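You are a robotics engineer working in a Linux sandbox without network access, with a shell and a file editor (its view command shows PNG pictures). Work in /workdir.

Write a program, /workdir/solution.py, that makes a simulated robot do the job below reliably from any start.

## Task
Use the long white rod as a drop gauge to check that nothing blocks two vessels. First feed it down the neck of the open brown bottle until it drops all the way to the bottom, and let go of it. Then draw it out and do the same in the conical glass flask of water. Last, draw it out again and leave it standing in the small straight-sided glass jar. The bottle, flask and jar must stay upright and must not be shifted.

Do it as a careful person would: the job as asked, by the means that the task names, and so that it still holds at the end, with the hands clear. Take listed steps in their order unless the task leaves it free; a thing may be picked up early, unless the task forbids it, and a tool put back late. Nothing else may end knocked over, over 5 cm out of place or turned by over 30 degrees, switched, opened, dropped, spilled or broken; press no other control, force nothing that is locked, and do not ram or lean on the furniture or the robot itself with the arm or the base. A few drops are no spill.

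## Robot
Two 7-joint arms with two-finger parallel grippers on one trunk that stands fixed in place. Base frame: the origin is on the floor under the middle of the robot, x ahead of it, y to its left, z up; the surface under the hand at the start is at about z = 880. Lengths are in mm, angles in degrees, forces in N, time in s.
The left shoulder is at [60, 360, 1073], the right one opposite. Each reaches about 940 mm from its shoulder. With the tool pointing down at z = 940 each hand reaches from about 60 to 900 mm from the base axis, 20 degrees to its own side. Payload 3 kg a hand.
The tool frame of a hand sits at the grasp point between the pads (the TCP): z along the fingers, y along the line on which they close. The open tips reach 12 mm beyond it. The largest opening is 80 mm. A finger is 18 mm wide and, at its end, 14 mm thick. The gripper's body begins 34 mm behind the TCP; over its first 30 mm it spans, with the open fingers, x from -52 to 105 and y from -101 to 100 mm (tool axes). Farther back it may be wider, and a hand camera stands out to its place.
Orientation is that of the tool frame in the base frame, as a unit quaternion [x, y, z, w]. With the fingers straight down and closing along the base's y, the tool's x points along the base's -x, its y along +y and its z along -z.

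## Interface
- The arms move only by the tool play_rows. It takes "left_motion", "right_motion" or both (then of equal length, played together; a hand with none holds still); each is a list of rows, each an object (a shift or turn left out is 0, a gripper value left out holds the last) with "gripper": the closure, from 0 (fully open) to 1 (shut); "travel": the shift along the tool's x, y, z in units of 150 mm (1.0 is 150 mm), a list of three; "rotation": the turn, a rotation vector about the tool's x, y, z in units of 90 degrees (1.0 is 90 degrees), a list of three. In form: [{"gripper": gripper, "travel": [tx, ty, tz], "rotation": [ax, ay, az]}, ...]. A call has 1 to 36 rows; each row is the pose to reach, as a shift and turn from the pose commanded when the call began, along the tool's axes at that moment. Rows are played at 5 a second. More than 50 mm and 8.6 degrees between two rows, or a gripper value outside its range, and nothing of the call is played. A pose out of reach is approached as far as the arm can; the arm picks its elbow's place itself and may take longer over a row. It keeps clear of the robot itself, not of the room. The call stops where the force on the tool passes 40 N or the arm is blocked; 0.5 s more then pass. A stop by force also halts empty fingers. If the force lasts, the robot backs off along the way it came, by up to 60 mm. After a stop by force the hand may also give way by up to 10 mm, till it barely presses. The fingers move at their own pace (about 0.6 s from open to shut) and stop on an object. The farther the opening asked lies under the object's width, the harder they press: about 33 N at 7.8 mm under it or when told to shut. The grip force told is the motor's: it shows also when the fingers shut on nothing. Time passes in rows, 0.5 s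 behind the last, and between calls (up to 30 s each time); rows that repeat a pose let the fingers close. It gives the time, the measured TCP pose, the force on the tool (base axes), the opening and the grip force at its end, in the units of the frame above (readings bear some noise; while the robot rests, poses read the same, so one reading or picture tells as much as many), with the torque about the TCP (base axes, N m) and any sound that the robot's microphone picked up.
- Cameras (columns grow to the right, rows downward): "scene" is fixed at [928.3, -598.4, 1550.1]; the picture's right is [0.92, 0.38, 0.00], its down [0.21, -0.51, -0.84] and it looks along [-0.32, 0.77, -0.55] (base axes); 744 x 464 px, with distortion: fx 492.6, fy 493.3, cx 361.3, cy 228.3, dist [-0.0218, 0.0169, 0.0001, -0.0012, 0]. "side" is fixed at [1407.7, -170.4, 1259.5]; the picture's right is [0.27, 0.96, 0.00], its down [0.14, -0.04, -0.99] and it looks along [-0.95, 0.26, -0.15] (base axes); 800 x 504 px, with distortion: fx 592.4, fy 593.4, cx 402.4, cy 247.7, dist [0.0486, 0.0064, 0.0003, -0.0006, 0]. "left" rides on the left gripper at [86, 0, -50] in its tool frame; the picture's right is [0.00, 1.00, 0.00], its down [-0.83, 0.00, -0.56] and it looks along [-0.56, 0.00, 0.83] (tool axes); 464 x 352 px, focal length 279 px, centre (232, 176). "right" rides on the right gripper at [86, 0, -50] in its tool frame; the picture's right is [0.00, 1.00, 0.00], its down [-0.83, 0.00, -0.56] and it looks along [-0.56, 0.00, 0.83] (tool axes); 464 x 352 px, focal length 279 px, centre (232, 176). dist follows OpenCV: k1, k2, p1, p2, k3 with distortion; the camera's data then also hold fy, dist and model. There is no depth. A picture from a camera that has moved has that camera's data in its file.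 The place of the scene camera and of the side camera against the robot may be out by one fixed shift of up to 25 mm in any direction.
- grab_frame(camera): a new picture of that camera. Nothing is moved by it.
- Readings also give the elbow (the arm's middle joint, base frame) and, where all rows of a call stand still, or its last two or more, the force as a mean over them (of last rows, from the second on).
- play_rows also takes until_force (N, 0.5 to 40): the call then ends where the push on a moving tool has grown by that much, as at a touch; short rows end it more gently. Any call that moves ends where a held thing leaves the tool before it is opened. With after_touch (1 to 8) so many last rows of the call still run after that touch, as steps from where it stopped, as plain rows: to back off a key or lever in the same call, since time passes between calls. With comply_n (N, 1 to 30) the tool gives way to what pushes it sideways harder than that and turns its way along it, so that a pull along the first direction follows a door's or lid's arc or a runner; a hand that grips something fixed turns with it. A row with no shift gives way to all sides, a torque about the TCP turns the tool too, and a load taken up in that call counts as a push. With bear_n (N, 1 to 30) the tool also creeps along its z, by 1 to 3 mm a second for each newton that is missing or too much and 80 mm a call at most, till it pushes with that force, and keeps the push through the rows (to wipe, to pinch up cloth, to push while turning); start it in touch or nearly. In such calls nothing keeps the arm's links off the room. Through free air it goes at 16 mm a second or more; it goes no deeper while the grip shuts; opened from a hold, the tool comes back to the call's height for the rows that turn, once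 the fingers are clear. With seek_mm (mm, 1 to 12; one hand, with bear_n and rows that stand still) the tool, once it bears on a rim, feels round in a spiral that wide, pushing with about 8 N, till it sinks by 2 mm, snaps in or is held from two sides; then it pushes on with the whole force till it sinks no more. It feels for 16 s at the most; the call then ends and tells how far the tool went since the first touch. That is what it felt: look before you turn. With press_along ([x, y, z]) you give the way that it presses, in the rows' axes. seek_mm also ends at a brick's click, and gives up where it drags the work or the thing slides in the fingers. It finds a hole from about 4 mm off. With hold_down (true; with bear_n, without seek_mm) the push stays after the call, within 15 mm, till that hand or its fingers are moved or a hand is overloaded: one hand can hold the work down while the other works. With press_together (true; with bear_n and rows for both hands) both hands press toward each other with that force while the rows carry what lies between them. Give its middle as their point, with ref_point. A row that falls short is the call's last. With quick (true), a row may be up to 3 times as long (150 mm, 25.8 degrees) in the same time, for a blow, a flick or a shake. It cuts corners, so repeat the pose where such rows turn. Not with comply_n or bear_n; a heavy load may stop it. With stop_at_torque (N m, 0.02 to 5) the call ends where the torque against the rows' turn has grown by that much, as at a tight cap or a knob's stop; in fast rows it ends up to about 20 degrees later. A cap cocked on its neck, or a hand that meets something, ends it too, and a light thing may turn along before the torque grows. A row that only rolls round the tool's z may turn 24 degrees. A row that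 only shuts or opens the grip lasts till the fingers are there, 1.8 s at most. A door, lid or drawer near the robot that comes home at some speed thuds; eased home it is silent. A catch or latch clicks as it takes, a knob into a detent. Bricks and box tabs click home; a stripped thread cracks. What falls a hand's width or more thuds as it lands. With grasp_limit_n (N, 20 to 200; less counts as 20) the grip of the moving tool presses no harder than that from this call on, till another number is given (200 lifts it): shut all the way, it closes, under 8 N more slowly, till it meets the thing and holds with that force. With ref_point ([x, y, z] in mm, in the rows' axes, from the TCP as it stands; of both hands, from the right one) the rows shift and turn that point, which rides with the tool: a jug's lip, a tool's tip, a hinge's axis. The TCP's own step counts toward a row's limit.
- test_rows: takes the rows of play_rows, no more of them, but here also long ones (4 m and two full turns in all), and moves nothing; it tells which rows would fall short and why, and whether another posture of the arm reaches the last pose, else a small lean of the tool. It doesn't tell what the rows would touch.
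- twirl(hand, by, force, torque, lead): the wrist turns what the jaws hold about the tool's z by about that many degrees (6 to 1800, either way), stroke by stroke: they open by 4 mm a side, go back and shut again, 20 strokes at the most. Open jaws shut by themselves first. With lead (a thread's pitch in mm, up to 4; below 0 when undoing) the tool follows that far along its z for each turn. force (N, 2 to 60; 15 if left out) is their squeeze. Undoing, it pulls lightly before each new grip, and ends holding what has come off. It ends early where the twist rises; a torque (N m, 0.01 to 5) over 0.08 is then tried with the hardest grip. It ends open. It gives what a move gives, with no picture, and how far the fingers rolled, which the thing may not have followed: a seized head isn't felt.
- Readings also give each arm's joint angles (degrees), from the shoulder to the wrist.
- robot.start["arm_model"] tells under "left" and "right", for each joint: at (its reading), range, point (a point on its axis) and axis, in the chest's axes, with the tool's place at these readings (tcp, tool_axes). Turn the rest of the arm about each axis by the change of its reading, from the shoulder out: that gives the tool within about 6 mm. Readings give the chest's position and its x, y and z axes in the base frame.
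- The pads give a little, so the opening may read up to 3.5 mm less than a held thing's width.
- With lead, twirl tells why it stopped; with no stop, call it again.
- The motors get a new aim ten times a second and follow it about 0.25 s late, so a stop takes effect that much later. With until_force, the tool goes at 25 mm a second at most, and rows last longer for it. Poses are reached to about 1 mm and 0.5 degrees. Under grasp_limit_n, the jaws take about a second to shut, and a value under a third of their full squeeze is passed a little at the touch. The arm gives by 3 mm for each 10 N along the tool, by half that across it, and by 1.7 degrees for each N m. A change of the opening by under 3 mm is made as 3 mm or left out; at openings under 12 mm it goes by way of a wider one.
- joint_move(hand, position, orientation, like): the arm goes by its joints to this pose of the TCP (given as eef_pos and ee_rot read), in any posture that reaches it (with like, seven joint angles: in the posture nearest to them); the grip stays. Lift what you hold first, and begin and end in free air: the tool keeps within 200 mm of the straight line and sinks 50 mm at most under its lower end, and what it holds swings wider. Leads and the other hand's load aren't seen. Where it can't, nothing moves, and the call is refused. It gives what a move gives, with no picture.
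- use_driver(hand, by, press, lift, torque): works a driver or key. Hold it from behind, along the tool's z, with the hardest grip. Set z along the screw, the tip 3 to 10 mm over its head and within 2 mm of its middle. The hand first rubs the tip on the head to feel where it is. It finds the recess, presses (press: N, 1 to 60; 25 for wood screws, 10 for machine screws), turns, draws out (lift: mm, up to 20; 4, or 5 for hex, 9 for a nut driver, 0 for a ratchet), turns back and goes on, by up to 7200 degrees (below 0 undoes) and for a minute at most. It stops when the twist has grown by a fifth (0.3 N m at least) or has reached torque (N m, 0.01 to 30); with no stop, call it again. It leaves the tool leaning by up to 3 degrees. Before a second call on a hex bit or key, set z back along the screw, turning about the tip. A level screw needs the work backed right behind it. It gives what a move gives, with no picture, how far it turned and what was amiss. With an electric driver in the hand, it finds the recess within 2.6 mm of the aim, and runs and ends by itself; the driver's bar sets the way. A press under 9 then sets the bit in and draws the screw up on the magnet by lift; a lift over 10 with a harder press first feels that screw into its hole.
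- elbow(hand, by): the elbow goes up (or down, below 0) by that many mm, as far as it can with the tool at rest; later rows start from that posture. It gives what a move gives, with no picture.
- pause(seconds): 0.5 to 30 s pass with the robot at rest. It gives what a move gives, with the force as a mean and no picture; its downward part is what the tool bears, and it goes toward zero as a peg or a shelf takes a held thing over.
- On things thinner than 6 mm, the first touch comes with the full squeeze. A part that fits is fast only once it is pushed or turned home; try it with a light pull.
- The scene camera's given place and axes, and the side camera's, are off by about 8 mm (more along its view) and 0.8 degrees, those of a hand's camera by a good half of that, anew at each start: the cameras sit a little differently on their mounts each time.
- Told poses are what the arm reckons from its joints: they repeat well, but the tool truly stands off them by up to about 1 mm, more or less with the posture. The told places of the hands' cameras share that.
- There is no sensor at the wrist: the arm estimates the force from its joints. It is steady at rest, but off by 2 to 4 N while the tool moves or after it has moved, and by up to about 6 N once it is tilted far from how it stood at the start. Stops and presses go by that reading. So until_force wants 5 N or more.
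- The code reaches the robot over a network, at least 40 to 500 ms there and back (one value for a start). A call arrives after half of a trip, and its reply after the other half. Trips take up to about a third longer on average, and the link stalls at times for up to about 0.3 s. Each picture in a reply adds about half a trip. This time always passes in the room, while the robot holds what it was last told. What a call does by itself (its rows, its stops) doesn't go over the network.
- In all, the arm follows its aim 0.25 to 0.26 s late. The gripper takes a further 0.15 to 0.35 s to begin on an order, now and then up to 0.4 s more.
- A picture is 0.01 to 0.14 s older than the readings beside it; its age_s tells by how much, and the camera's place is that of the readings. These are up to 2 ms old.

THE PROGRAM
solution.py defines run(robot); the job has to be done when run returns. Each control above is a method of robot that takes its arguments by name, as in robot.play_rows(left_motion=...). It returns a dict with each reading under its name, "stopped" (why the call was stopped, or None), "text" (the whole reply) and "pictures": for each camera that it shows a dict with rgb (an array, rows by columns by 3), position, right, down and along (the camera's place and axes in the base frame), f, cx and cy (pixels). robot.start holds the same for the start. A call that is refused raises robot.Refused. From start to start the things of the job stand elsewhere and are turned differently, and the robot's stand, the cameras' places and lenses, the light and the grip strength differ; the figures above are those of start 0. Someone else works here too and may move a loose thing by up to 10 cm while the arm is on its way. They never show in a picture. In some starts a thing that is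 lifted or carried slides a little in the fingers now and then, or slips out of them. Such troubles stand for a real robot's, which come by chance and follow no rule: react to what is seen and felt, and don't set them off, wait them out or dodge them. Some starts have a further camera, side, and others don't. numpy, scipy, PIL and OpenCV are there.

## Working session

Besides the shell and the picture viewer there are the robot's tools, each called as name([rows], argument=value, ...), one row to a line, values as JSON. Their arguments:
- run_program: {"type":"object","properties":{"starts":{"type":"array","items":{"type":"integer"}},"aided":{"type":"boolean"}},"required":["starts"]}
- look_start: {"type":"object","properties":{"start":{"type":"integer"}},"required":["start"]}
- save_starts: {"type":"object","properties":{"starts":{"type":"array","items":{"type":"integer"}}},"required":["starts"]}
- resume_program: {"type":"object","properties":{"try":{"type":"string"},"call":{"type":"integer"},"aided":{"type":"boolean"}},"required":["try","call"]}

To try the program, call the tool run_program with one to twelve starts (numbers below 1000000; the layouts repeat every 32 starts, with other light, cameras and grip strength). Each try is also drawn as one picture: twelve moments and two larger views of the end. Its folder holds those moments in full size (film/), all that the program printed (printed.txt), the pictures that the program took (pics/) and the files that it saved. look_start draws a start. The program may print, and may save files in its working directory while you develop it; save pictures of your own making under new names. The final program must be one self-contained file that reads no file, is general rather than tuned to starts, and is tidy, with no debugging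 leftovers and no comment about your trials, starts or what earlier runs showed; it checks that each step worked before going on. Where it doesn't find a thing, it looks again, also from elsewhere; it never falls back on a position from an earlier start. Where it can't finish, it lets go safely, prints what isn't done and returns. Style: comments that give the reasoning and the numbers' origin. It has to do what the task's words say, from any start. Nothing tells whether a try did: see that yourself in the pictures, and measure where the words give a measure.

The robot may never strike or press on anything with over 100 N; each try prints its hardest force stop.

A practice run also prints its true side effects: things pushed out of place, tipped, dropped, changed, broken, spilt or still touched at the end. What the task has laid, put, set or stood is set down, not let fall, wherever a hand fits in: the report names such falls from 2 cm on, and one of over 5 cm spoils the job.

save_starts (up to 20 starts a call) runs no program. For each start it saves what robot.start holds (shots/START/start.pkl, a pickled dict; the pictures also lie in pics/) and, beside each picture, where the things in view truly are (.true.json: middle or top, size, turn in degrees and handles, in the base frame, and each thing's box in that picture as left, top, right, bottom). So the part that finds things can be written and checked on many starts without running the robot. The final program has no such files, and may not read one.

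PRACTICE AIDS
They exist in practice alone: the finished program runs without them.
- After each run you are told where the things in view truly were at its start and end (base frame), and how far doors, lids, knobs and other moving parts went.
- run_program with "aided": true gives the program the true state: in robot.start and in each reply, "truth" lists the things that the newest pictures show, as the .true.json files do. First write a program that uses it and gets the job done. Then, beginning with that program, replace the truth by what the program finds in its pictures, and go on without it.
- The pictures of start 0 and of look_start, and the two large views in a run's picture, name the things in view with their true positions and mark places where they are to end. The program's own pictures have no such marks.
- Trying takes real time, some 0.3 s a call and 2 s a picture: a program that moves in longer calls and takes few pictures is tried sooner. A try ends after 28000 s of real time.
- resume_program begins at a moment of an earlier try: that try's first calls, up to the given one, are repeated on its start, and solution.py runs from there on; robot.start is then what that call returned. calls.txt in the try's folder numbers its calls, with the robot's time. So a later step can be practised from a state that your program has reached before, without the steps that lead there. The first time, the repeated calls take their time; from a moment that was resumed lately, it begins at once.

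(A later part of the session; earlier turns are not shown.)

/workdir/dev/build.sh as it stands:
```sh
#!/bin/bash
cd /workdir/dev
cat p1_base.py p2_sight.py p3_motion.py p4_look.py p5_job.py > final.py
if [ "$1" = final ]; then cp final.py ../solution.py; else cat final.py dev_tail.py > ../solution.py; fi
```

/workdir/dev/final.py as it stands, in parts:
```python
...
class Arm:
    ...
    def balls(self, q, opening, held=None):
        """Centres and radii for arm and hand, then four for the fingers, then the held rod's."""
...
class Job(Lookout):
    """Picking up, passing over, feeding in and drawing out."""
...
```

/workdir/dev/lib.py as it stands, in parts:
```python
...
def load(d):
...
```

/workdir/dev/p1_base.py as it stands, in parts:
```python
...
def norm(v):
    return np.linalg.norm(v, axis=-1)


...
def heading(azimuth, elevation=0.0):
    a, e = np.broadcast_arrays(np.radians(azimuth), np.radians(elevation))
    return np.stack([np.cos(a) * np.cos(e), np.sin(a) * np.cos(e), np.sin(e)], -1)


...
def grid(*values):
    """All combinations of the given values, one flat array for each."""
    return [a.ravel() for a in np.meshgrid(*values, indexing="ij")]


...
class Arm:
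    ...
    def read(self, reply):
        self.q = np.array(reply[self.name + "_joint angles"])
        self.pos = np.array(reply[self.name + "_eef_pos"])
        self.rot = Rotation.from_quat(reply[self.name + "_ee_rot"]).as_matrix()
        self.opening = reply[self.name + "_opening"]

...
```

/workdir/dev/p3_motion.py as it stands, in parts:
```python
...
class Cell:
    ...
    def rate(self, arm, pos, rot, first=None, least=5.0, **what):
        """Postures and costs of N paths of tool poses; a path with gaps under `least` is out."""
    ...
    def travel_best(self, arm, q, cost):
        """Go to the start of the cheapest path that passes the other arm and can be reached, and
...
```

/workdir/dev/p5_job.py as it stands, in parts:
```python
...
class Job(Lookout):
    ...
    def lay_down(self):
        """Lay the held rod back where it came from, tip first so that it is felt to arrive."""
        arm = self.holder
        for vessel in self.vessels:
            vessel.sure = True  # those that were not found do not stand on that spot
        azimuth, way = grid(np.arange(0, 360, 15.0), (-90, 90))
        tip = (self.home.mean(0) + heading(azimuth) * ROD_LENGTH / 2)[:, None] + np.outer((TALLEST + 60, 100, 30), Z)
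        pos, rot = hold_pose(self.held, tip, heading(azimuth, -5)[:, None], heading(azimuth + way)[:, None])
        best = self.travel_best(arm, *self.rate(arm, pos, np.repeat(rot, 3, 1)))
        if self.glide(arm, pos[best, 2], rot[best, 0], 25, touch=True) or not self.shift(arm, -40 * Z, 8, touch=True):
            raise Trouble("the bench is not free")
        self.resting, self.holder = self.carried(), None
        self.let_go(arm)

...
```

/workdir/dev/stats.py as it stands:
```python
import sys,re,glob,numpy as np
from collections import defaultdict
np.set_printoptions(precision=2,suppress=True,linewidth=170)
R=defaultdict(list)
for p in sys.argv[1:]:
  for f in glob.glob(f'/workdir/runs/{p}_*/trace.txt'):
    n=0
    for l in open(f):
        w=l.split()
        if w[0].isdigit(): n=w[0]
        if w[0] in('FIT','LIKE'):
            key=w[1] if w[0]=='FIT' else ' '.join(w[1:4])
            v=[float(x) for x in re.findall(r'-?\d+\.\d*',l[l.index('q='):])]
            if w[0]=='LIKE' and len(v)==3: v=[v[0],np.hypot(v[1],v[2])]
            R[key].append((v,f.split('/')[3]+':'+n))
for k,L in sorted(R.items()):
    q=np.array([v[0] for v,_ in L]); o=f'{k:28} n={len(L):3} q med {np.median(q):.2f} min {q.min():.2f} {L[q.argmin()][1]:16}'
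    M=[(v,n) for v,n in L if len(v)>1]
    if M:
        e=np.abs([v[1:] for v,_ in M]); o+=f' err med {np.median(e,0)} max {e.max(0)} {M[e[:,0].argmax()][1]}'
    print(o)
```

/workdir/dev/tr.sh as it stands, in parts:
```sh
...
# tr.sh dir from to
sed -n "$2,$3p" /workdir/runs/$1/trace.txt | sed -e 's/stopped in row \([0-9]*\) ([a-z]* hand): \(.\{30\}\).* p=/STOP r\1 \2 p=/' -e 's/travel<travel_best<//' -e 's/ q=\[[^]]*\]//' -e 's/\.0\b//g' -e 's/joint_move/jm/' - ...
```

```bash
cd /workdir/dev; export OMP_NUM_THREADS=1; python - <<'E'
def sub(f,*pairs):
    s=open(f).read()
    for a,b in pairs:
        assert s.count(a)==1,(f,a,s.count(a)); s=s.replace(a,b)
    open(f,'w').write(s)
sub('p5_job.py',('''        """Lay the held rod back where it came from, tip first so that it is felt to arrive."""''',
'''        """Lay the held rod back where it came from: tip first, so that it is felt to arrive, and
        as flat as the arm can hold it there."""'''),
('''        azimuth, way = grid(np.arange(0, 360, 15.0), (-90, 90))
''','''        azimuth, way, slope = grid(np.arange(0, 360, 15.0), (-90, 90), (5, 12, 20))
'''),
('''heading(azimuth, -5)[:, None], heading(azimuth + way)[:, None])
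        best = self.travel_best(arm, *self.rate(arm, pos, np.repeat(rot, 3, 1)))
''','''heading(azimuth, -slope)[:, None], heading(azimuth + way)[:, None])
        q, cost = self.rate(arm, pos, np.repeat(rot, 3, 1))
        best = self.travel_best(arm, q, cost + slope)
'''))
E
./build.sh;  (MOVE=1 python fake.py $(seq 100 131) > /tmp/f1.txt &  python fake.py $(seq 0 31) > /tmp/f2.txt; wait); grep -v " ok " /tmp/f1.txt /tmp/f2.txt | cut -c1-200; awk '{print $NF}' /tmp/f1.txt | tr '\n' ' '; grep -c "PASS.*PASS" /tmp/f2.txt; grep "^\(9\|18\|25\) " /tmp/f2.txt
```

```text
/tmp/f1.txt:114 TROUBLE the right arm finds no clear way finish<lay_down<tbw<travel_best 21 3 83 4.8 PICK:l90 2.8 5.0 0.3 PASS:r30h218
5.1 5.5 5.1 5.1 5.6 5.1 5.1 5.1 5.1 5.0 5.6 5.9 10.2 5.1 PASS:r30h218 5.1 5.3 5.1 5.1 5.8 5.3 5.1 5.1 5.1 5.2 5.3 5.1 6.8 5.1 5.0 5.1 5.1 3
9 ok 74 6 42 2.0 PICK:l90 3.7 3.2 1.7 PASS:r60h257 1.6 0.6 w(359,34,4) FEED 5.5 0.6 w(359,34,7) DRAW:l60t8 1.1 0.7 w(359,34,6) FEED 0.8 0.8 w(359,34,8) DRAW:l30t0 0.3 0.4 w(359,34,3) FEED
18 ok 90 8 56 4.7 PICK:l90 3.3 4.4 0.7 PASS:r30h236 2.6 0.9 0.2 PASS:l40h201 0.5 4.9 w(756,21,2) FEED 1.3 6.5 w(756,21,2) DRAW:l30t0 0.9 3.1 w(450,21,7) FEED 3.6 2.7 w(576,33,7) DRAW:l60t0 2.6 1.9 w(360,33,4) FEED
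25 ok 84 9 43 2.4 PICK:r-90 2.9 1.3 0.3 PASS:l60h247 2.1 1.0 w(359,33,1) FEED 9.4 1.0 w(359,33,1) DRAW:l60t4 2.8 2.2 0.2 PASS:r60h216 3.3 1.2 w(359,34,4) FEED 3.2 1.1 w(359,33,5) DRAW:r60t4 0.6 0.4 w(359,34,3) FEED
```

run_program(starts=[58,60,61,70,71,72,73,74,75,76,78,79], aided=true)

```text
start 58: the program ran to its end; ended at 280 s after 139 calls; force stops 0; side effects: none; picture: runs/019_start58/film.png
truly, at the start (base frame, mm): white stirring rod middle [520.0, 53.0, 884.0], turned -30.0 degrees; lab bottle middle [772.0, 291.0, 948.0], turned 139.0 degrees; conical flask middle [813.0, -76.0, 952.0], turned 15.0 degrees; rod jar middle [533.0, -293.0, 935.0], turned 49.0 degrees
truly, at the end (base frame, mm): white stirring rod middle [519.0, -313.0, 987.0], turned 0.0 degrees; lab bottle middle [772.0, 291.0, 948.0], turned 139.0 degrees; conical flask middle [813.0, -76.0, 952.0], turned 15.0 degrees; rod jar middle [533.0, -293.0, 935.0], turned 49.0 degrees
truly, parts that move: yellow spray bottle trigger turns from 0 (shut) to 20 (open) degrees: -0 at the start, -0 to -0 on the way, -0 at the end
78 The rod went down to the bottom of the bottle and stands there.
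107 The rod went down to the bottom of the flask and stands there.
136 The rod went down to the bottom of the jar and stands there.

start 60: the program ran to its end; ended at 279 s after 133 calls; force stops 0; side effects: none; picture: runs/019_start60/film.png
truly, at the start (base frame, mm): white stirring rod middle [570.0, 53.0, 884.0], turned -30.0 degrees; lab bottle middle [697.0, 204.0, 948.0], turned -64.0 degrees; conical flask middle [825.0, -172.0, 952.0], turned 54.0 degrees; rod jar middle [450.0, -44.0, 935.0], turned -64.0 degrees; marker pen middle [734.0, -203.0, 889.0], turned -90.0 degrees
truly, at the end (base frame, mm): white stirring rod middle [436.0, -64.0, 988.0], turned 108.0 degrees; lab bottle middle [697.0, 204.0, 948.0], turned -64.0 degrees; conical flask middle [825.0, -172.0, 952.0], turned 54.0 degrees; rod jar middle [450.0, -44.0, 935.0], turned -64.0 degrees
75 The rod went down to the bottom of the bottle and stands there.
102 The rod went down to the bottom of the flask and stands there.
129 The rod went down to the bottom of the jar and stands there.

start 61: the program ran to its end; ended at 370 s after 170 calls; force stops 0; side effects: none; picture: runs/019_start61/film.png
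truly, at the start (base frame, mm): white stirring rod middle [620.0, 103.0, 884.0], turned -30.0 degrees; lab bottle middle [760.0, 94.0, 948.0], turned 134.0 degrees; conical flask middle [512.0, -78.0, 952.0], turned -52.0 degrees; rod jar middle [646.0, -111.0, 935.0], turned 116.0 degrees; marker pen middle [784.0, -153.0, 889.0], turned -90.0 degrees
truly, at the end (base frame, mm): white stirring rod middle [632.0, -91.0, 987.0], turned 32.0 degrees; lab bottle middle [760.0, 94.0, 948.0], turned 134.0 degrees; conical flask middle [512.0, -78.0, 952.0], turned -52.0 degrees; rod jar middle [646.0, -111.0, 935.0], turned 116.0 degrees
46 Setback: the rod slipped out of the fingers.
95 The rod went down to the bottom of the bottle and stands there.
123 The rod went down to the bottom of the flask and stands there.
133 Setback: the rod slipped out of the fingers.
166 The rod went down to the bottom of the jar and stands there.

start 70: the program ran to its end; ended at 263 s after 139 calls; force stops 0; side effects: none; picture: runs/019_start70/film.png
truly, at the start (base frame, mm): white stirring rod middle [620.0, 3.0, 884.0], turned -30.0 degrees; lab bottle middle [874.0, 34.0, 948.0], turned 85.0 degrees; conical flask middle [778.0, 160.0, 952.0], turned 120.0 degrees; rod jar middle [811.0, -83.0, 935.0], turned 17.0 degrees
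truly, at the end (base frame, mm): white stirring rod middle [796.0, -63.0, 987.0], turned -138.0 degrees; lab bottle middle [874.0, 34.0, 948.0], turned 85.0 degrees; conical flask middle [778.0, 160.0, 952.0], turned 120.0 degrees; rod jar middle [811.0, -83.0, 935.0], turned 17.0 degrees
78 The rod went down to the bottom of the bottle and stands there.
108 The rod went down to the bottom of the flask and stands there.
135 The rod went down to the bottom of the jar and stands there.

start 71: the program ran to its end; ended at 384 s after 161 calls; force stops 0; side effects: none; picture: runs/019_start71/film.png
truly, at the start (base frame, mm): white stirring rod middle [620.0, 53.0, 884.0], turned -30.0 degrees; lab bottle middle [717.0, 233.0, 948.0], turned 165.0 degrees; conical flask middle [695.0, -212.0, 952.0], turned 1.0 degrees; rod jar middle [592.0, -261.0, 935.0], turned 9.0 degrees
truly, at the end (base frame, mm): white stirring rod middle [572.0, -275.0, 987.0], turned 166.0 degrees; lab bottle middle [717.0, 233.0, 948.0], turned 165.0 degrees; conical flask middle [695.0, -212.0, 952.0], turned 1.0 degrees; rod jar middle [592.0, -261.0, 935.0], turned 9.0 degrees
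43  MOVED white stirring rod [620.0, 53.0, 884.0]->[690.0, 83.0, 884.0]
47 Setback: the fingers did not close on the rod.
97 The rod went down to the bottom of the bottle and stands there.
128 The rod went down to the bottom of the flask and stands there.
157 The rod went down to the bottom of the jar and stands there.

start 72: the program ran to its end; ended at 272 s after 137 calls; force stops 0; side effects: none; picture: runs/019_start72/film.png
truly, at the start (base frame, mm): white stirring rod middle [620.0, 53.0, 884.0], turned -30.0 degrees; lab bottle middle [768.0, 248.0, 948.0], turned 171.0 degrees; conical flask middle [927.0, 99.0, 952.0], turned 30.0 degrees; rod jar middle [709.0, -201.0, 935.0], turned -112.0 degrees
truly, at the end (base frame, mm): white stirring rod middle [703.0, -176.0, 987.0], turned 85.0 degrees; lab bottle middle [768.0, 248.0, 948.0], turned 171.0 degrees; conical flask middle [927.0, 99.0, 952.0], turned 30.0 degrees; rod jar middle [709.0, -201.0, 935.0], turned -112.0 degrees
truly, parts that move: yellow spray bottle trigger turns from 0 (shut) to 20 (open) degrees: -0 at the start, -0 to -0 on the way, -0 at the end
76 The rod went down to the bottom of the bottle and stands there.
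105 The rod went down to the bottom of the flask and stands there.
134 The rod went down to the bottom of the jar and stands there.

start 73: the program ran to its end; ended at 294 s after 139 calls; force stops 0; side effects: none; picture: runs/019_start73/film.png
truly, at the start (base frame, mm): white stirring rod middle [670.0, 53.0, 884.0], turned -30.0 degrees; lab bottle middle [896.0, -59.0, 948.0], turned 169.0 degrees; conical flask middle [799.0, 246.0, 952.0], turned 61.0 degrees; rod jar middle [558.0, -78.0, 935.0], turned -94.0 degrees
truly, at the end (base frame, mm): white stirring rod middle [544.0, -57.0, 988.0], turned -87.0 degrees; lab bottle middle [896.0, -59.0, 948.0], turned 169.0 degrees; conical flask middle [799.0, 246.0, 952.0], turned 61.0 degrees; rod jar middle [558.0, -78.0, 935.0], turned -94.0 degrees
76 The rod went down to the bottom of the bottle and stands there.
105 The rod went down to the bottom of the flask and stands there.
135 The rod went down to the bottom of the jar and stands there.

start 74: the program ran to its end; ended at 297 s after 146 calls; force stops 0; side effects: none; picture: runs/019_start74/film.png
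truly, at the start (base frame, mm): white stirring rod middle [620.0, 53.0, 884.0], turned -30.0 degrees; lab bottle middle [886.0, -48.0, 948.0], turned -7.0 degrees; conical flask middle [755.0, 164.0, 952.0], turned 16.0 degrees; rod jar middle [684.0, -235.0, 935.0], turned 138.0 degrees; marker pen middle [784.0, -203.0, 889.0], turned -90.0 degrees
truly, at the end (base frame, mm): white stirring rod middle [672.0, -214.0, 988.0], turned -115.0 degrees; lab bottle middle [886.0, -48.0, 948.0], turned -7.0 degrees; conical flask middle [755.0, 164.0, 952.0], turned 16.0 degrees; rod jar middle [684.0, -235.0, 935.0], turned 138.0 degrees
41  MOVED white stirring rod [620.0, 53.0, 884.0]->[628.0, 27.0, 884.0]
42  MOVED white stirring rod [628.0, 27.0, 884.0]->[636.0, -5.0, 884.0]
42 Setback: the rod is no longer where it lay.
43  MOVED white stirring rod [636.0, -5.0, 884.0]->[638.0, -9.0, 884.0]
89 The rod went down to the bottom of the bottle and stands there.
115 The rod went down to the bottom of the flask and stands there.
143 The rod went down to the bottom of the jar and stands there.

start 75: the program ran to its end; ended at 293 s after 152 calls; force stops 0; side effects: none; picture: runs/019_start75/film.png
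truly, at the start (base frame, mm): white stirring rod middle [670.0, 3.0, 884.0], turned -30.0 degrees; lab bottle middle [709.0, 228.0, 948.0], turned -180.0 degrees; conical flask middle [877.0, -109.0, 952.0], turned -126.0 degrees; rod jar middle [707.0, -206.0, 935.0], turned 0.0 degrees
truly, at the end (base frame, mm): white stirring rod middle [686.0, -221.0, 987.0], turned 151.0 degrees; lab bottle middle [709.0, 228.0, 948.0], turned -180.0 degrees; conical flask middle [877.0, -109.0, 952.0], turned -126.0 degrees; rod jar middle [707.0, -206.0, 935.0], turned 0.0 degrees
47 Setback: the rod slipped out of the fingers.
94 The rod went down to the bottom of the bottle and stands there.
121 The rod went down to the bottom of the flask and stands there.
148 The rod went down to the bottom of the jar and stands there.

start 76: the program ran to its end; ended at 265 s after 133 calls; force stops 0; side effects: none; picture: runs/019_start76/film.png
truly, at the start (base frame, mm): white stirring rod middle [570.0, 3.0, 884.0], turned -30.0 degrees; lab bottle middle [941.0, 166.0, 948.0], turned 131.0 degrees; conical flask middle [735.0, -105.0, 952.0], turned -8.0 degrees; rod jar middle [470.0, -226.0, 935.0], turned 175.0 degrees
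truly, at the end (base frame, mm): white stirring rod middle [470.0, -202.0, 988.0], turned 155.0 degrees; lab bottle middle [941.0, 166.0, 948.0], turned 131.0 degrees; conical flask middle [735.0, -105.0, 952.0], turned -8.0 degrees; rod jar middle [470.0, -226.0, 935.0], turned 175.0 degrees
truly, parts that move: yellow spray bottle trigger turns from 0 (shut) to 20 (open) degrees: -0 at the start, -0 to -0 on the way, -0 at the end
74 The rod went down to the bottom of the bottle and stands there.
103 The rod went down to the bottom of the flask and stands there.
130 The rod went down to the bottom of the jar and stands there.

start 78: the program ran to its end; ended at 302 s after 138 calls; force stops 0; side effects: none; picture: runs/019_start78/film.png
truly, at the start (base frame, mm): white stirring rod middle [620.0, 103.0, 884.0], turned -30.0 degrees; lab bottle middle [634.0, 355.0, 948.0], turned -79.0 degrees; conical flask middle [789.0, -10.0, 952.0], turned -156.0 degrees; rod jar middle [509.0, -33.0, 935.0], turned 64.0 degrees
truly, at the end (base frame, mm): white stirring rod middle [497.0, -55.0, 988.0], turned -150.0 degrees; lab bottle middle [634.0, 355.0, 948.0], turned -79.0 degrees; conical flask middle [789.0, -10.0, 952.0], turned -156.0 degrees; rod jar middle [509.0, -33.0, 935.0], turned 64.0 degrees
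51 Setback: the rod has moved in the fingers.
80 The rod went down to the bottom of the bottle and stands there.
109 The rod went down to the bottom of the flask and stands there.
136 The rod went down to the bottom of the jar and stands there.

start 79: the program ran to its end; ended at 374 s after 176 calls; force stops 0; side effects: none; picture: runs/019_start79/film.png
truly, at the start (base frame, mm): white stirring rod middle [620.0, 53.0, 884.0], turned -30.0 degrees; lab bottle middle [826.0, -54.0, 948.0], turned 141.0 degrees; conical flask middle [930.0, 74.0, 952.0], turned 118.0 degrees; rod jar middle [447.0, -85.0, 935.0], turned 88.0 degrees
truly, at the end (base frame, mm): white stirring rod middle [444.0, -61.0, 988.0], turned 26.0 degrees; lab bottle middle [826.0, -54.0, 948.0], turned 141.0 degrees; conical flask middle [930.0, 74.0, 952.0], turned 118.0 degrees; rod jar middle [447.0, -85.0, 935.0], turned 88.0 degrees
47 Setback: the rod slipped out of the fingers.
67 Setback: the rod slipped out of the fingers.
120 The rod went down to the bottom of the bottle and stands there.
148 The rod went down to the bottom of the flask and stands there.
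174 The rod went down to the bottom of the jar and stands there.
```

```bash
cd /workdir/dev; export OMP_NUM_THREADS=1; cat > audit.py <<'E'
"""From aided logs: where the rod was at each letting go, how far vessels ever moved, largest force."""
import sys,glob,pickle,re,numpy as np
N=("lab bottle","conical flask","rod jar")
for p in sys.argv[1:]:
  for d in sorted(glob.glob(f'/workdir/runs/{p}_*')):
    D=pickle.load(open(d+'/log.pkl','rb')); L=[e for e in D['log'] if e['rep'] is not None]
    first={}; mv={}; o=''; F=0; prev=None
    for e in L:
        for n in N:
            if n in e['truth']:
                t=e['truth'][n]; first.setdefault(n,np.array(t['centre'])); mv[n]=max(mv.get(n,0),np.linalg.norm(t['centre']-first[n]))
        for h in('left','right'):
            if h+'_force' in e['rep']: F=max(F,np.linalg.norm(e['rep'][h+'_force']))
        r=e['truth'].get('white stirring rod')
        if e['where'].startswith('jaws<let_go<feed'):
            c=np.array(prev['centre']); n=min(N,key=lambda n:np.linalg.norm((c-first[n])[:2]))
            o+=f" {n.split()[1]} z{c[2]-880:.0f}->{r['centre'][2]-880:.0f} r{np.linalg.norm((r['centre']-first[n])[:2]):.0f} t{min(r['tilt'],180-r['tilt'])}"
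        prev=r
    print(d.split('/')[3],o,'moved',[round(mv[n]) for n in N],f'F{F:.0f}','ref',len(D['log'])-len(L))
E
python audit.py 019; python stats.py 019; cd ../runs; sed -e 's/travel<travel_best<//' -e 's/swing<//g' 019_start78/trace.txt | sed -n '/^46 /,/^62 /p' | cut -c1-260
```

```text
019_start58  bottle z106->105 r8 t5 flask z106->104 r8 t5 jar z109->107 r24 t9 moved [0, 0, 0] F6 ref 0
019_start60  bottle z106->105 r9 t5 flask z105->104 r7 t6 jar z109->108 r24 t7 moved [0, 0, 0] F4 ref 0
019_start61  bottle z107->105 r8 t5 flask z105->104 r9 t4 jar z108->107 r24 t9 moved [0, 0, 0] F5 ref 0
019_start70  bottle z106->105 r9 t4 flask z105->104 r9 t5 jar z109->107 r25 t9 moved [0, 0, 0] F5 ref 2
019_start71  bottle z106->105 r8 t5 flask z105->104 r9 t4 jar z109->107 r24 t9 moved [0, 0, 0] F3 ref 0
019_start72  bottle z106->105 r9 t4 flask z104->103 r3 t11 jar z108->107 r26 t8 moved [0, 0, 0] F5 ref 0
019_start73  bottle z106->104 r6 t9 flask z105->104 r9 t4 jar z109->108 r25 t7 moved [0, 0, 0] F7 ref 0
019_start74  bottle z106->105 r9 t5 flask z105->104 r8 t5 jar z109->108 r24 t8 moved [0, 0, 0] F6 ref 0
019_start75  bottle z107->105 r9 t4 flask z105->104 r9 t4 jar z109->107 r26 t9 moved [0, 0, 0] F4 ref 0
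019_start76  bottle z106->105 r7 t8 flask z105->104 r9 t5 jar z109->108 r24 t8 moved [0, 0, 0] F5 ref 0
019_start78  bottle z106->105 r9 t4 flask z105->104 r9 t4 jar z109->108 r25 t8 moved [0, 0, 0] F7 ref 0
019_start79  bottle z106->105 r9 t5 flask z105->104 r6 t8 jar z109->108 r24 t8 moved [0, 0, 0] F5 ref 0
bottle locate p=0.5          n= 12 q med 0.63 min 0.55 019_start74:24   err med [0.81] max [2.08] 019_start74:24
bottle locate p=2            n= 12 q med 0.50 min 0.46 019_start74:24   err med [1.05] max [2.44] 019_start75:24
bottle recheck p=0.7         n= 24 q med 0.62 min 0.42 019_start70:84   err med [1.67] max [3.47] 019_start70:84
flask find_vessel p=5        n= 12 q med 0.14 min 0.10 019_start79:24   err med [2.] max [4.] 019_start78:24
flask locate p=0.5           n= 13 q med 0.41 min 0.32 019_start73:28   err med [1.12] max [3.35] 019_start61:28
flask locate p=2             n= 13 q med 0.31 min 0.27 019_start73:28   err med [1.] max [2.24] 019_start75:28
flask recheck p=0.7          n= 27 q med 0.36 min 0.23 019_start73:114  err med [1.78] max [4.13] 019_start72:113
held_draw_out                n= 24 q med 0.69 min 0.47 019_start73:89   err med [1.   0.6  0.45] max [2.1 1.6 1.3] 019_start71:110
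held_feed                    n= 38 q med 0.82 min 0.47 019_start79:140  err med [1.15 0.5  0.3 ] max [2.6 2.1 0.7] 019_start73:68
held_pass_over               n= 13 q med 0.89 min 0.66 019_start58:53   err med [1.2 3.5 0.4] max [ 2.  10.3  1. ] 019_start78:56
jar find_vessel p=5          n= 12 q med 0.29 min 0.19 019_start72:29   err med [2.12] max [3.61] 019_start73:28
jar locate p=0.5             n= 12 q med 0.40 min 0.35 019_start76:32   err med [0.81] max [2.06] 019_start61:32
jar locate p=2               n= 12 q med 0.31 min 0.26 019_start76:32   err med [1.] max [2.24] 019_start75:33
jar recheck p=0.7            n= 12 q med 0.46 min 0.39 019_start60:120  err med [1.23] max [2.23] 019_start61:157
lying                        n= 36 q med 0.82 min -0.02 019_start74:42   err med [1.4 1.8 0. ] max [48.1 51.4  0. ] 019_start74:42
standing_bottle              n= 24 q med 0.63 min 0.46 019_start61:103  err med [1.5 0.8 0.5] max [3.9 2.6 2.6] 019_start71:97
standing_flask               n= 26 q med 0.56 min 0.43 019_start73:105  err med [1.85 0.25 0.55] max [3.5 1.8 1.6] 019_start73:105
standing_jar                 n= 12 q med 0.66 min 0.51 019_start61:166  err med [1.3 0.5 0.3] max [2.5 1.2 0.9] 019_start79:174
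46 86.6 play_rows right jaws<grip<pick_up  p=[633.0, 122.8, 893.6] F=[0.3, 0.0, 0.4] o=6.3 g=42.1 q=[38, 48, 3, 73, -2, 59, -19] ROD [621.0, 103.0, 884.0] -30.0 90
47 90.1 play_rows right glide<shift<pick_up  p=[632.9, 122.9, 1078.1] F=[0.6, -0.3, 0.7] o=5.9 g=42.0 q=[38, 41, 4, 58, -3, 82, -19] ROD [621.0, 103.0, 1061.0] -32.0 101 inhand_err=[-7.1  0.5  7.6]
48 96.3 joint_move right travel_alone<pass_over  p=[655.2, 7.3, 1099.5] F=[0.2, -1.0, 0.9] o=6.3 g=42.1 q=[30, 12, 2, 109, 25, 28, 99] ROD [658.0, 36.0, 1095.0] -178.0 75 inhand_err=[-6.9  0.1  7.9]
49 101.7 joint_move left look<pass_over  p=[729.2, 118.9, 1252.6] F=[-0.7, 0.6, -0.3] o=79.9 g=0.1 q=[10, 30, 1, 54, 31, 92, -177] ROD [658.0, 36.0, 1095.0] -178.0 75 inhand_err=[-6.9 -0.3  7.9]
50 101.7 grab_frame left snap<look<pass_over  ROD [658.0, 36.0, 1095.0] -178.0 75
51 101.7 grab_frame right snap<see_held<pass_over  ROD [658.0, 36.0, 1095.0] -178.0 75
   FIT held_pass_over q=0.89 lat=1.7 along=-5.8 dtilt=0.0
   PRINT Setback: the rod has moved in the fingers.
52 107.5 joint_move left park<back_off  p=[391.2, 480.0, 1338.0] F=[1.3, 0.4, 0.9] o=79.9 g=0.0 q=[-20, -45, 0, 125, 0, 80, 0] ROD [659.0, 36.0, 1095.0] -178.0 75 inhand_err=[1.  0.1 2. ]
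53 112.0 joint_move right travel_alone<pass_over  p=[625.0, 254.1, 1084.9] F=[-1.6, -1.3, -0.7] o=6.3 g=42.1 q=[41, 36, 7, 79, 61, 28, 48] ROD [612.0, 280.0, 1087.0] -148.0 66 inhand_err=[ 0.3 -0.1  2.2]
54 116.5 joint_move left look<pass_over  p=[693.8, 324.2, 1247.3] F=[-1.6, 0.8, 0.3] o=79.9 g=0.2 q=[1, 26, 1, 55, 5, 108, -147] ROD [612.0, 279.0, 1087.0] -148.0 66 inhand_err=[ 0.  -0.6  1.9]
55 116.5 grab_frame left snap<look<pass_over  ROD [612.0, 279.0, 1087.0] -148.0 66
56 116.5 grab_frame right snap<see_held<pass_over  ROD [612.0, 279.0, 1087.0] -148.0 66
   FIT held_pass_over q=0.95 lat=2.0 along=0.4 dtilt=-0.2
57 119.6 play_rows left jaws<pass_over  p=[694.0, 324.3, 1247.2] F=[-1.4, 1.1, -0.4] o=35.6 g=0.1 q=[1, 26, 1, 55, 5, 108, -147] ROD [612.0, 279.0, 1087.0] -148.0 66 inhand_err=[-1.  -0.4  1.5]
58 123.8 joint_move left pass_over  p=[465.7, 392.2, 1183.8] F=[4.5, -1.8, 4.8] o=35.6 g=0.0 q=[-18, -27, -16, 160, 101, 90, -143] ROD [612.0, 279.0, 1087.0] -148.0 66 inhand_err=[-1.  -0.5  1.7]
59 125.4 joint_move left pass_over  p=[533.5, 360.7, 1104.8] F=[2.3, -1.8, 4.4] o=35.6 g=0.0 q=[-12, -6, -13, 153, 110, 94, -156] ROD [612.0, 279.0, 1087.0] -148.0 66 inhand_err=[-0.6 -0.4  1.8]
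60 128.5 play_rows left glide<pass_over  p=[564.6, 324.4, 1118.2] F=[3.8, -1.0, 3.6] o=35.6 g=0.1 q=[-8, -6, -9, 150, 117, 89, -156] ROD [612.0, 279.0, 1087.0] -148.0 66 inhand_err=[-0.9 -0.3  1.6]
61 130.7 play_rows left jaws<grip<pass_over  p=[564.8, 324.2, 1118.3] F=[4.3, -0.9, 4.0] o=7.6 g=42.0 q=[-8, -6, -9, 150, 117, 89, -156] ROD [612.0, 279.0, 1087.0] -148.0 66 inhand_err=[-0.8 -0.3  1.6]
62 133.2 play_rows right jaws<let_go<pass_over  p=[625.2, 253.7, 1084.8] F=[-2.1, 0.0, 0.3] o=36.3 g=0.0 q=[41, 36, 6, 79, 60, 28, 48] ROD [611.0, 279.0, 1087.0] -148.0 66 inhand_err=[ 1.2 -0.1 -1. ]
```

```bash
cd /workdir/dev; export OMP_NUM_THREADS=1; python - <<'E'
import glob,json,collections
N=collections.defaultdict(list)
for n in range(40):
    T={}
    for f in glob.glob(f'/workdir/shots/{n}/pics/*.true.json'):
        J=json.load(open(f))
        for t in J['things']: T[t['name']]=t
    for k,t in T.items(): N[k].append((n,t))
print(J.keys())
for k,L in N.items(): print(k,len(L),{a:b for a,b in L[0][1].items() if a!='box'})
E
python - <<'E'
import pickle,glob,collections
N=collections.Counter()
for f in glob.glob('/workdir/dev/sets/01[89]*.pkl'):
    T=pickle.load(open(f,'rb'))[-1]['truth']; N.update(T.keys())
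print(N)
E
```

```text
dict_keys(['time_s', 'things'])
white stirring rod 40 {'name': 'white stirring rod', 'centre': [670.0, 103.0, 884.0], 'size': [8.0, 8.0, 200.0], 'yaw': -30.0, 'tilt': 90, 'foot_top_z': [880.0, 888.0]}
lab bottle 40 {'name': 'lab bottle', 'centre': [730.0, 310.0, 948.0], 'size': [70.0, 70.0, 136.0], 'yaw': -31.0, 'tilt': 0, 'foot_top_z': [880.0, 1016.0]}
conical flask 40 {'name': 'conical flask', 'centre': [905.0, -135.0, 952.0], 'size': [84.0, 84.0, 145.0], 'yaw': 97.0, 'tilt': 0, 'foot_top_z': [880.0, 1025.0]}
rod jar 40 {'name': 'rod jar', 'centre': [494.0, 37.0, 935.0], 'size': [66.0, 66.0, 110.0], 'yaw': 158.0, 'tilt': 0, 'foot_top_z': [880.0, 990.0]}
marker pen 8 {'name': 'marker pen', 'centre': [734.0, -203.0, 889.0], 'size': [135.0, 20.0, 18.0], 'yaw': -90.0, 'tilt': 0, 'foot_top_z': [880.0, 898.0]}
Counter({'white stirring rod': 12, 'lab bottle': 12, 'conical flask': 12, 'rod jar': 12, 'marker pen': 12, 'glove box': 8, 'yellow spray bottle trigger': 6, 'sticky notes': 6, 'yellow spray bottle': 4})
```

View /workdir/runs/019_start76/film.png

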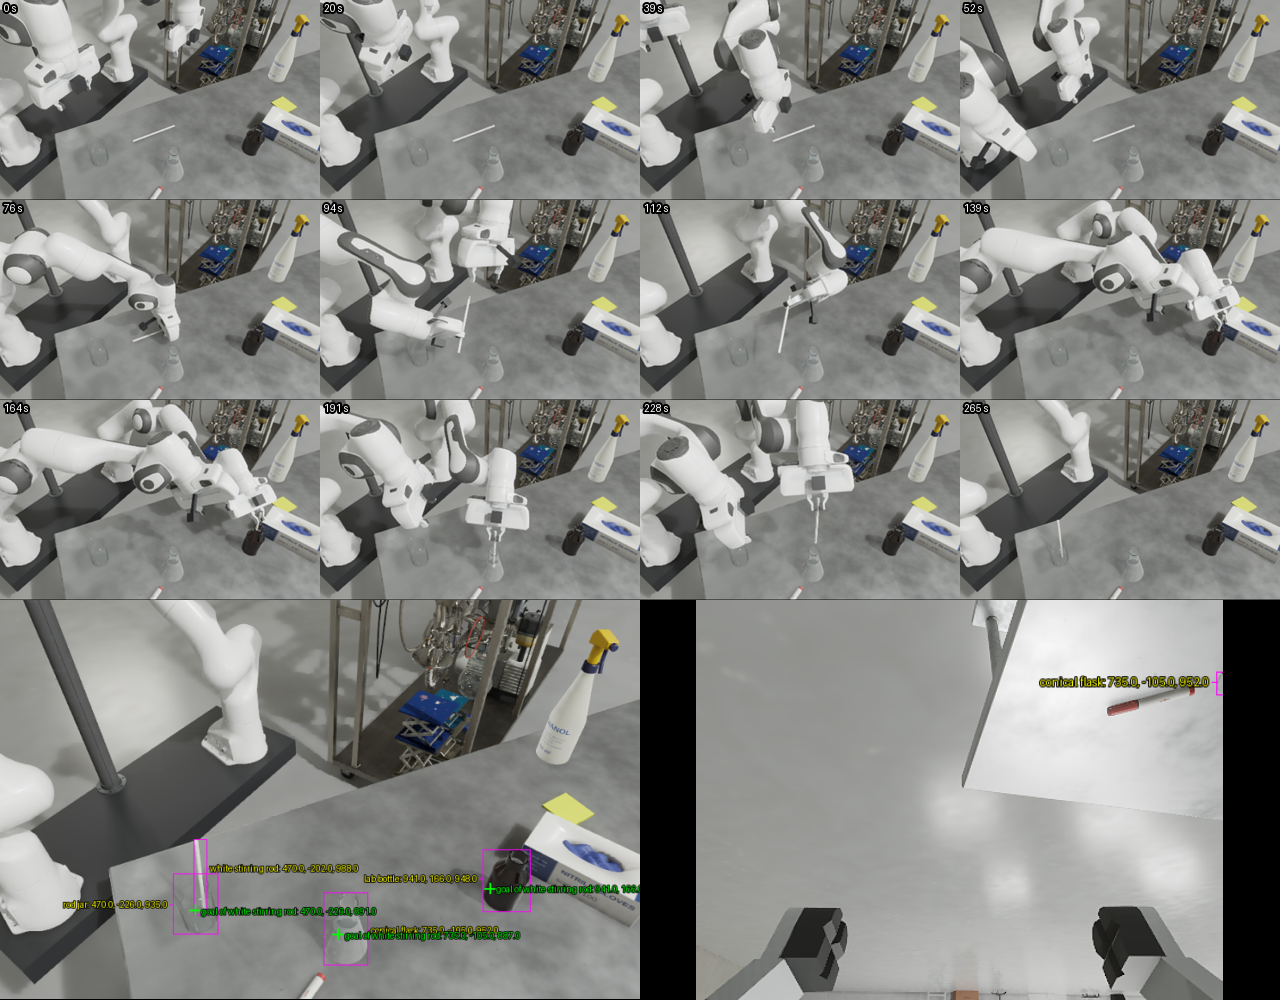

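```bash
cd /workdir/dev; export OMP_NUM_THREADS=1; cat > clutter.py <<'E'
import pickle,numpy as np,glob,sys
exec(open('final.py').read())
np.set_printoptions(precision=0,suppress=True,linewidth=200)
shown=set()
for p in sys.argv[1:]:
 for d in sorted(glob.glob(f'/workdir/runs/{p}_*/log.pkl')):
    D=pickle.load(open(d,'rb'))
    class R: start=D['start']
    j=Job(R); T={}
    for e in D['log']:
        if e['rep'] is not None:
            for k,t in e['truth'].items(): T.setdefault(k,t)
    rod=T['white stirring rod']; a=np.radians(rod['yaw']+30); M=np.array([[np.cos(a),-np.sin(a),0],[np.sin(a),np.cos(a),0],[0,0,1]])
    for k in('yellow spray bottle','glove box'):
        if k in T and k not in shown: shown.add(k); print(k,(np.array(T[k]['centre'])-rod['centre'])@M,T[k]['size'],T[k]['yaw'],T[k]['foot_top_z'])
    best={}
    for n,e in enumerate(D['log']):
        if e['rep'] is None or 'left_eef_pos' not in e['rep']: continue
        for arm in j.arms:
            q0=arm.q; arm.read(e['rep'])
            if np.abs(arm.q-q0).max()<1: continue
            st=e['state']; c,r=arm.balls(q0+np.linspace(0,1,12)[:,None]*(arm.q-q0),arm.opening,st['held'] if st['holder']==arm.name else None)
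            c=(c-np.array(rod['centre'])*(1,1,0))@M
            for k,cen,half,yaw in (('spray',(250,660,880+150),(50,50,150),0),):
                if 'yellow spray bottle' in T: cen=(np.array(T['yellow spray bottle']['centre'])-np.array(rod['centre'])*(1,1,0))@M; half=np.array(T['yellow spray bottle']['size'])/2
                else: continue
                g=(norm(np.maximum(np.abs(c-cen)-half,0))-r).min()
                if g<best.get(k,(1e9,))[0]: best[k]=(round(g),n+1,e['where'][-30:])
            if 'glove box' in T:
                t=T['glove box']; b=np.radians(t['yaw'])-a; B=np.array([[np.cos(b),-np.sin(b),0],[np.sin(b),np.cos(b),0],[0,0,1]])
                cen=(np.array(t['centre'])-np.array(rod['centre'])*(1,1,0))@M
                g=(norm(np.maximum(np.abs((c-cen)@B)-np.array(t['size'])/2,0))-r).min()
                if g<best.get('box',(1e9,))[0]: best['box']=(round(g),n+1)
            y=(c[...,1]+r).max()
            if y>best.get('y',(0,))[0]: best['y']=(round(y),n+1)
    print(d.split('/')[3],best)
E
python clutter.py 017 018 019
```

```text
glove box [492. 313.  33.] [240.0, 125.0, 75.0] 175.0 [880.0, 955.0]
017_start15 {'box': (155, 116), 'y': (522, 147)}
017_start19 {'box': (216, 108), 'y': (521, 38)}
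yellow spray bottle [332. 688. 176.] [101.0, 86.0, 359.0] -55.0 [880.0, 1239.0]
017_start20 {'spray': (223, 23, '<look_twice<locate<find_vessel'), 'box': (188, 68), 'y': (522, 106)}
017_start21 {'box': (178, 112), 'y': (522, 52)}
017_start22 {'box': (160, 100), 'y': (521, 124)}
017_start23 {'spray': (239, 25, '<look_twice<locate<find_vessel'), 'box': (212, 69), 'y': (522, 50)}
017_start24 {'box': (235, 70), 'y': (585, 127)}
017_start25 {'box': (162, 66), 'y': (572, 119)}
017_start50 {'box': (85, 109), 'y': (434, 65)}
017_start9 {'box': (218, 145), 'y': (522, 182)}
018_start58 {'spray': (208, 25, '<look_twice<locate<find_vessel'), 'box': (103, 70), 'y': (523, 21)}
018_start59 {'spray': (200, 25, '<look_twice<locate<find_vessel'), 'box': (110, 86), 'y': (521, 39)}
018_start60 {'box': (219, 133), 'y': (559, 210)}
018_start61 {'y': (473, 21)}
018_start62 {'box': (218, 103), 'y': (521, 39)}
018_start63 {'y': (574, 63)}
018_start64 {'y': (492, 186)}
018_start65 {'box': (139, 119), 'y': (482, 172)}
018_start66 {'spray': (238, 25, '<look_twice<locate<find_vessel'), 'box': (176, 84), 'y': (522, 17)}
018_start67 {'spray': (196, 23, '<look_twice<locate<find_vessel'), 'box': (102, 105), 'y': (521, 72)}
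018_start68 {'y': (523, 104)}
018_start69 {'box': (236, 108), 'y': (572, 116)}
019_start58 {'spray': (207, 25, '<look_twice<locate<find_vessel'), 'box': (107, 90), 'y': (522, 21)}
019_start60 {'box': (234, 69), 'y': (551, 119)}
019_start61 {'y': (472, 134)}
019_start70 {'box': (147, 58), 'y': (571, 38)}
019_start71 {'box': (242, 107), 'y': (522, 131)}
019_start72 {'box': (158, 114), 'y': (520, 136)}
019_start73 {'box': (218, 99), 'y': (522, 62)}
019_start74 {'box': (229, 126), 'y': (521, 145)}
019_start75 {'y': (572, 39)}
019_start76 {'spray': (237, 25, '<look_twice<locate<find_vessel'), 'box': (91, 85), 'y': (571, 38)}
019_start78 {'y': (544, 58)}
019_start79 {'box': (171, 146), 'y': (522, 17)}
```

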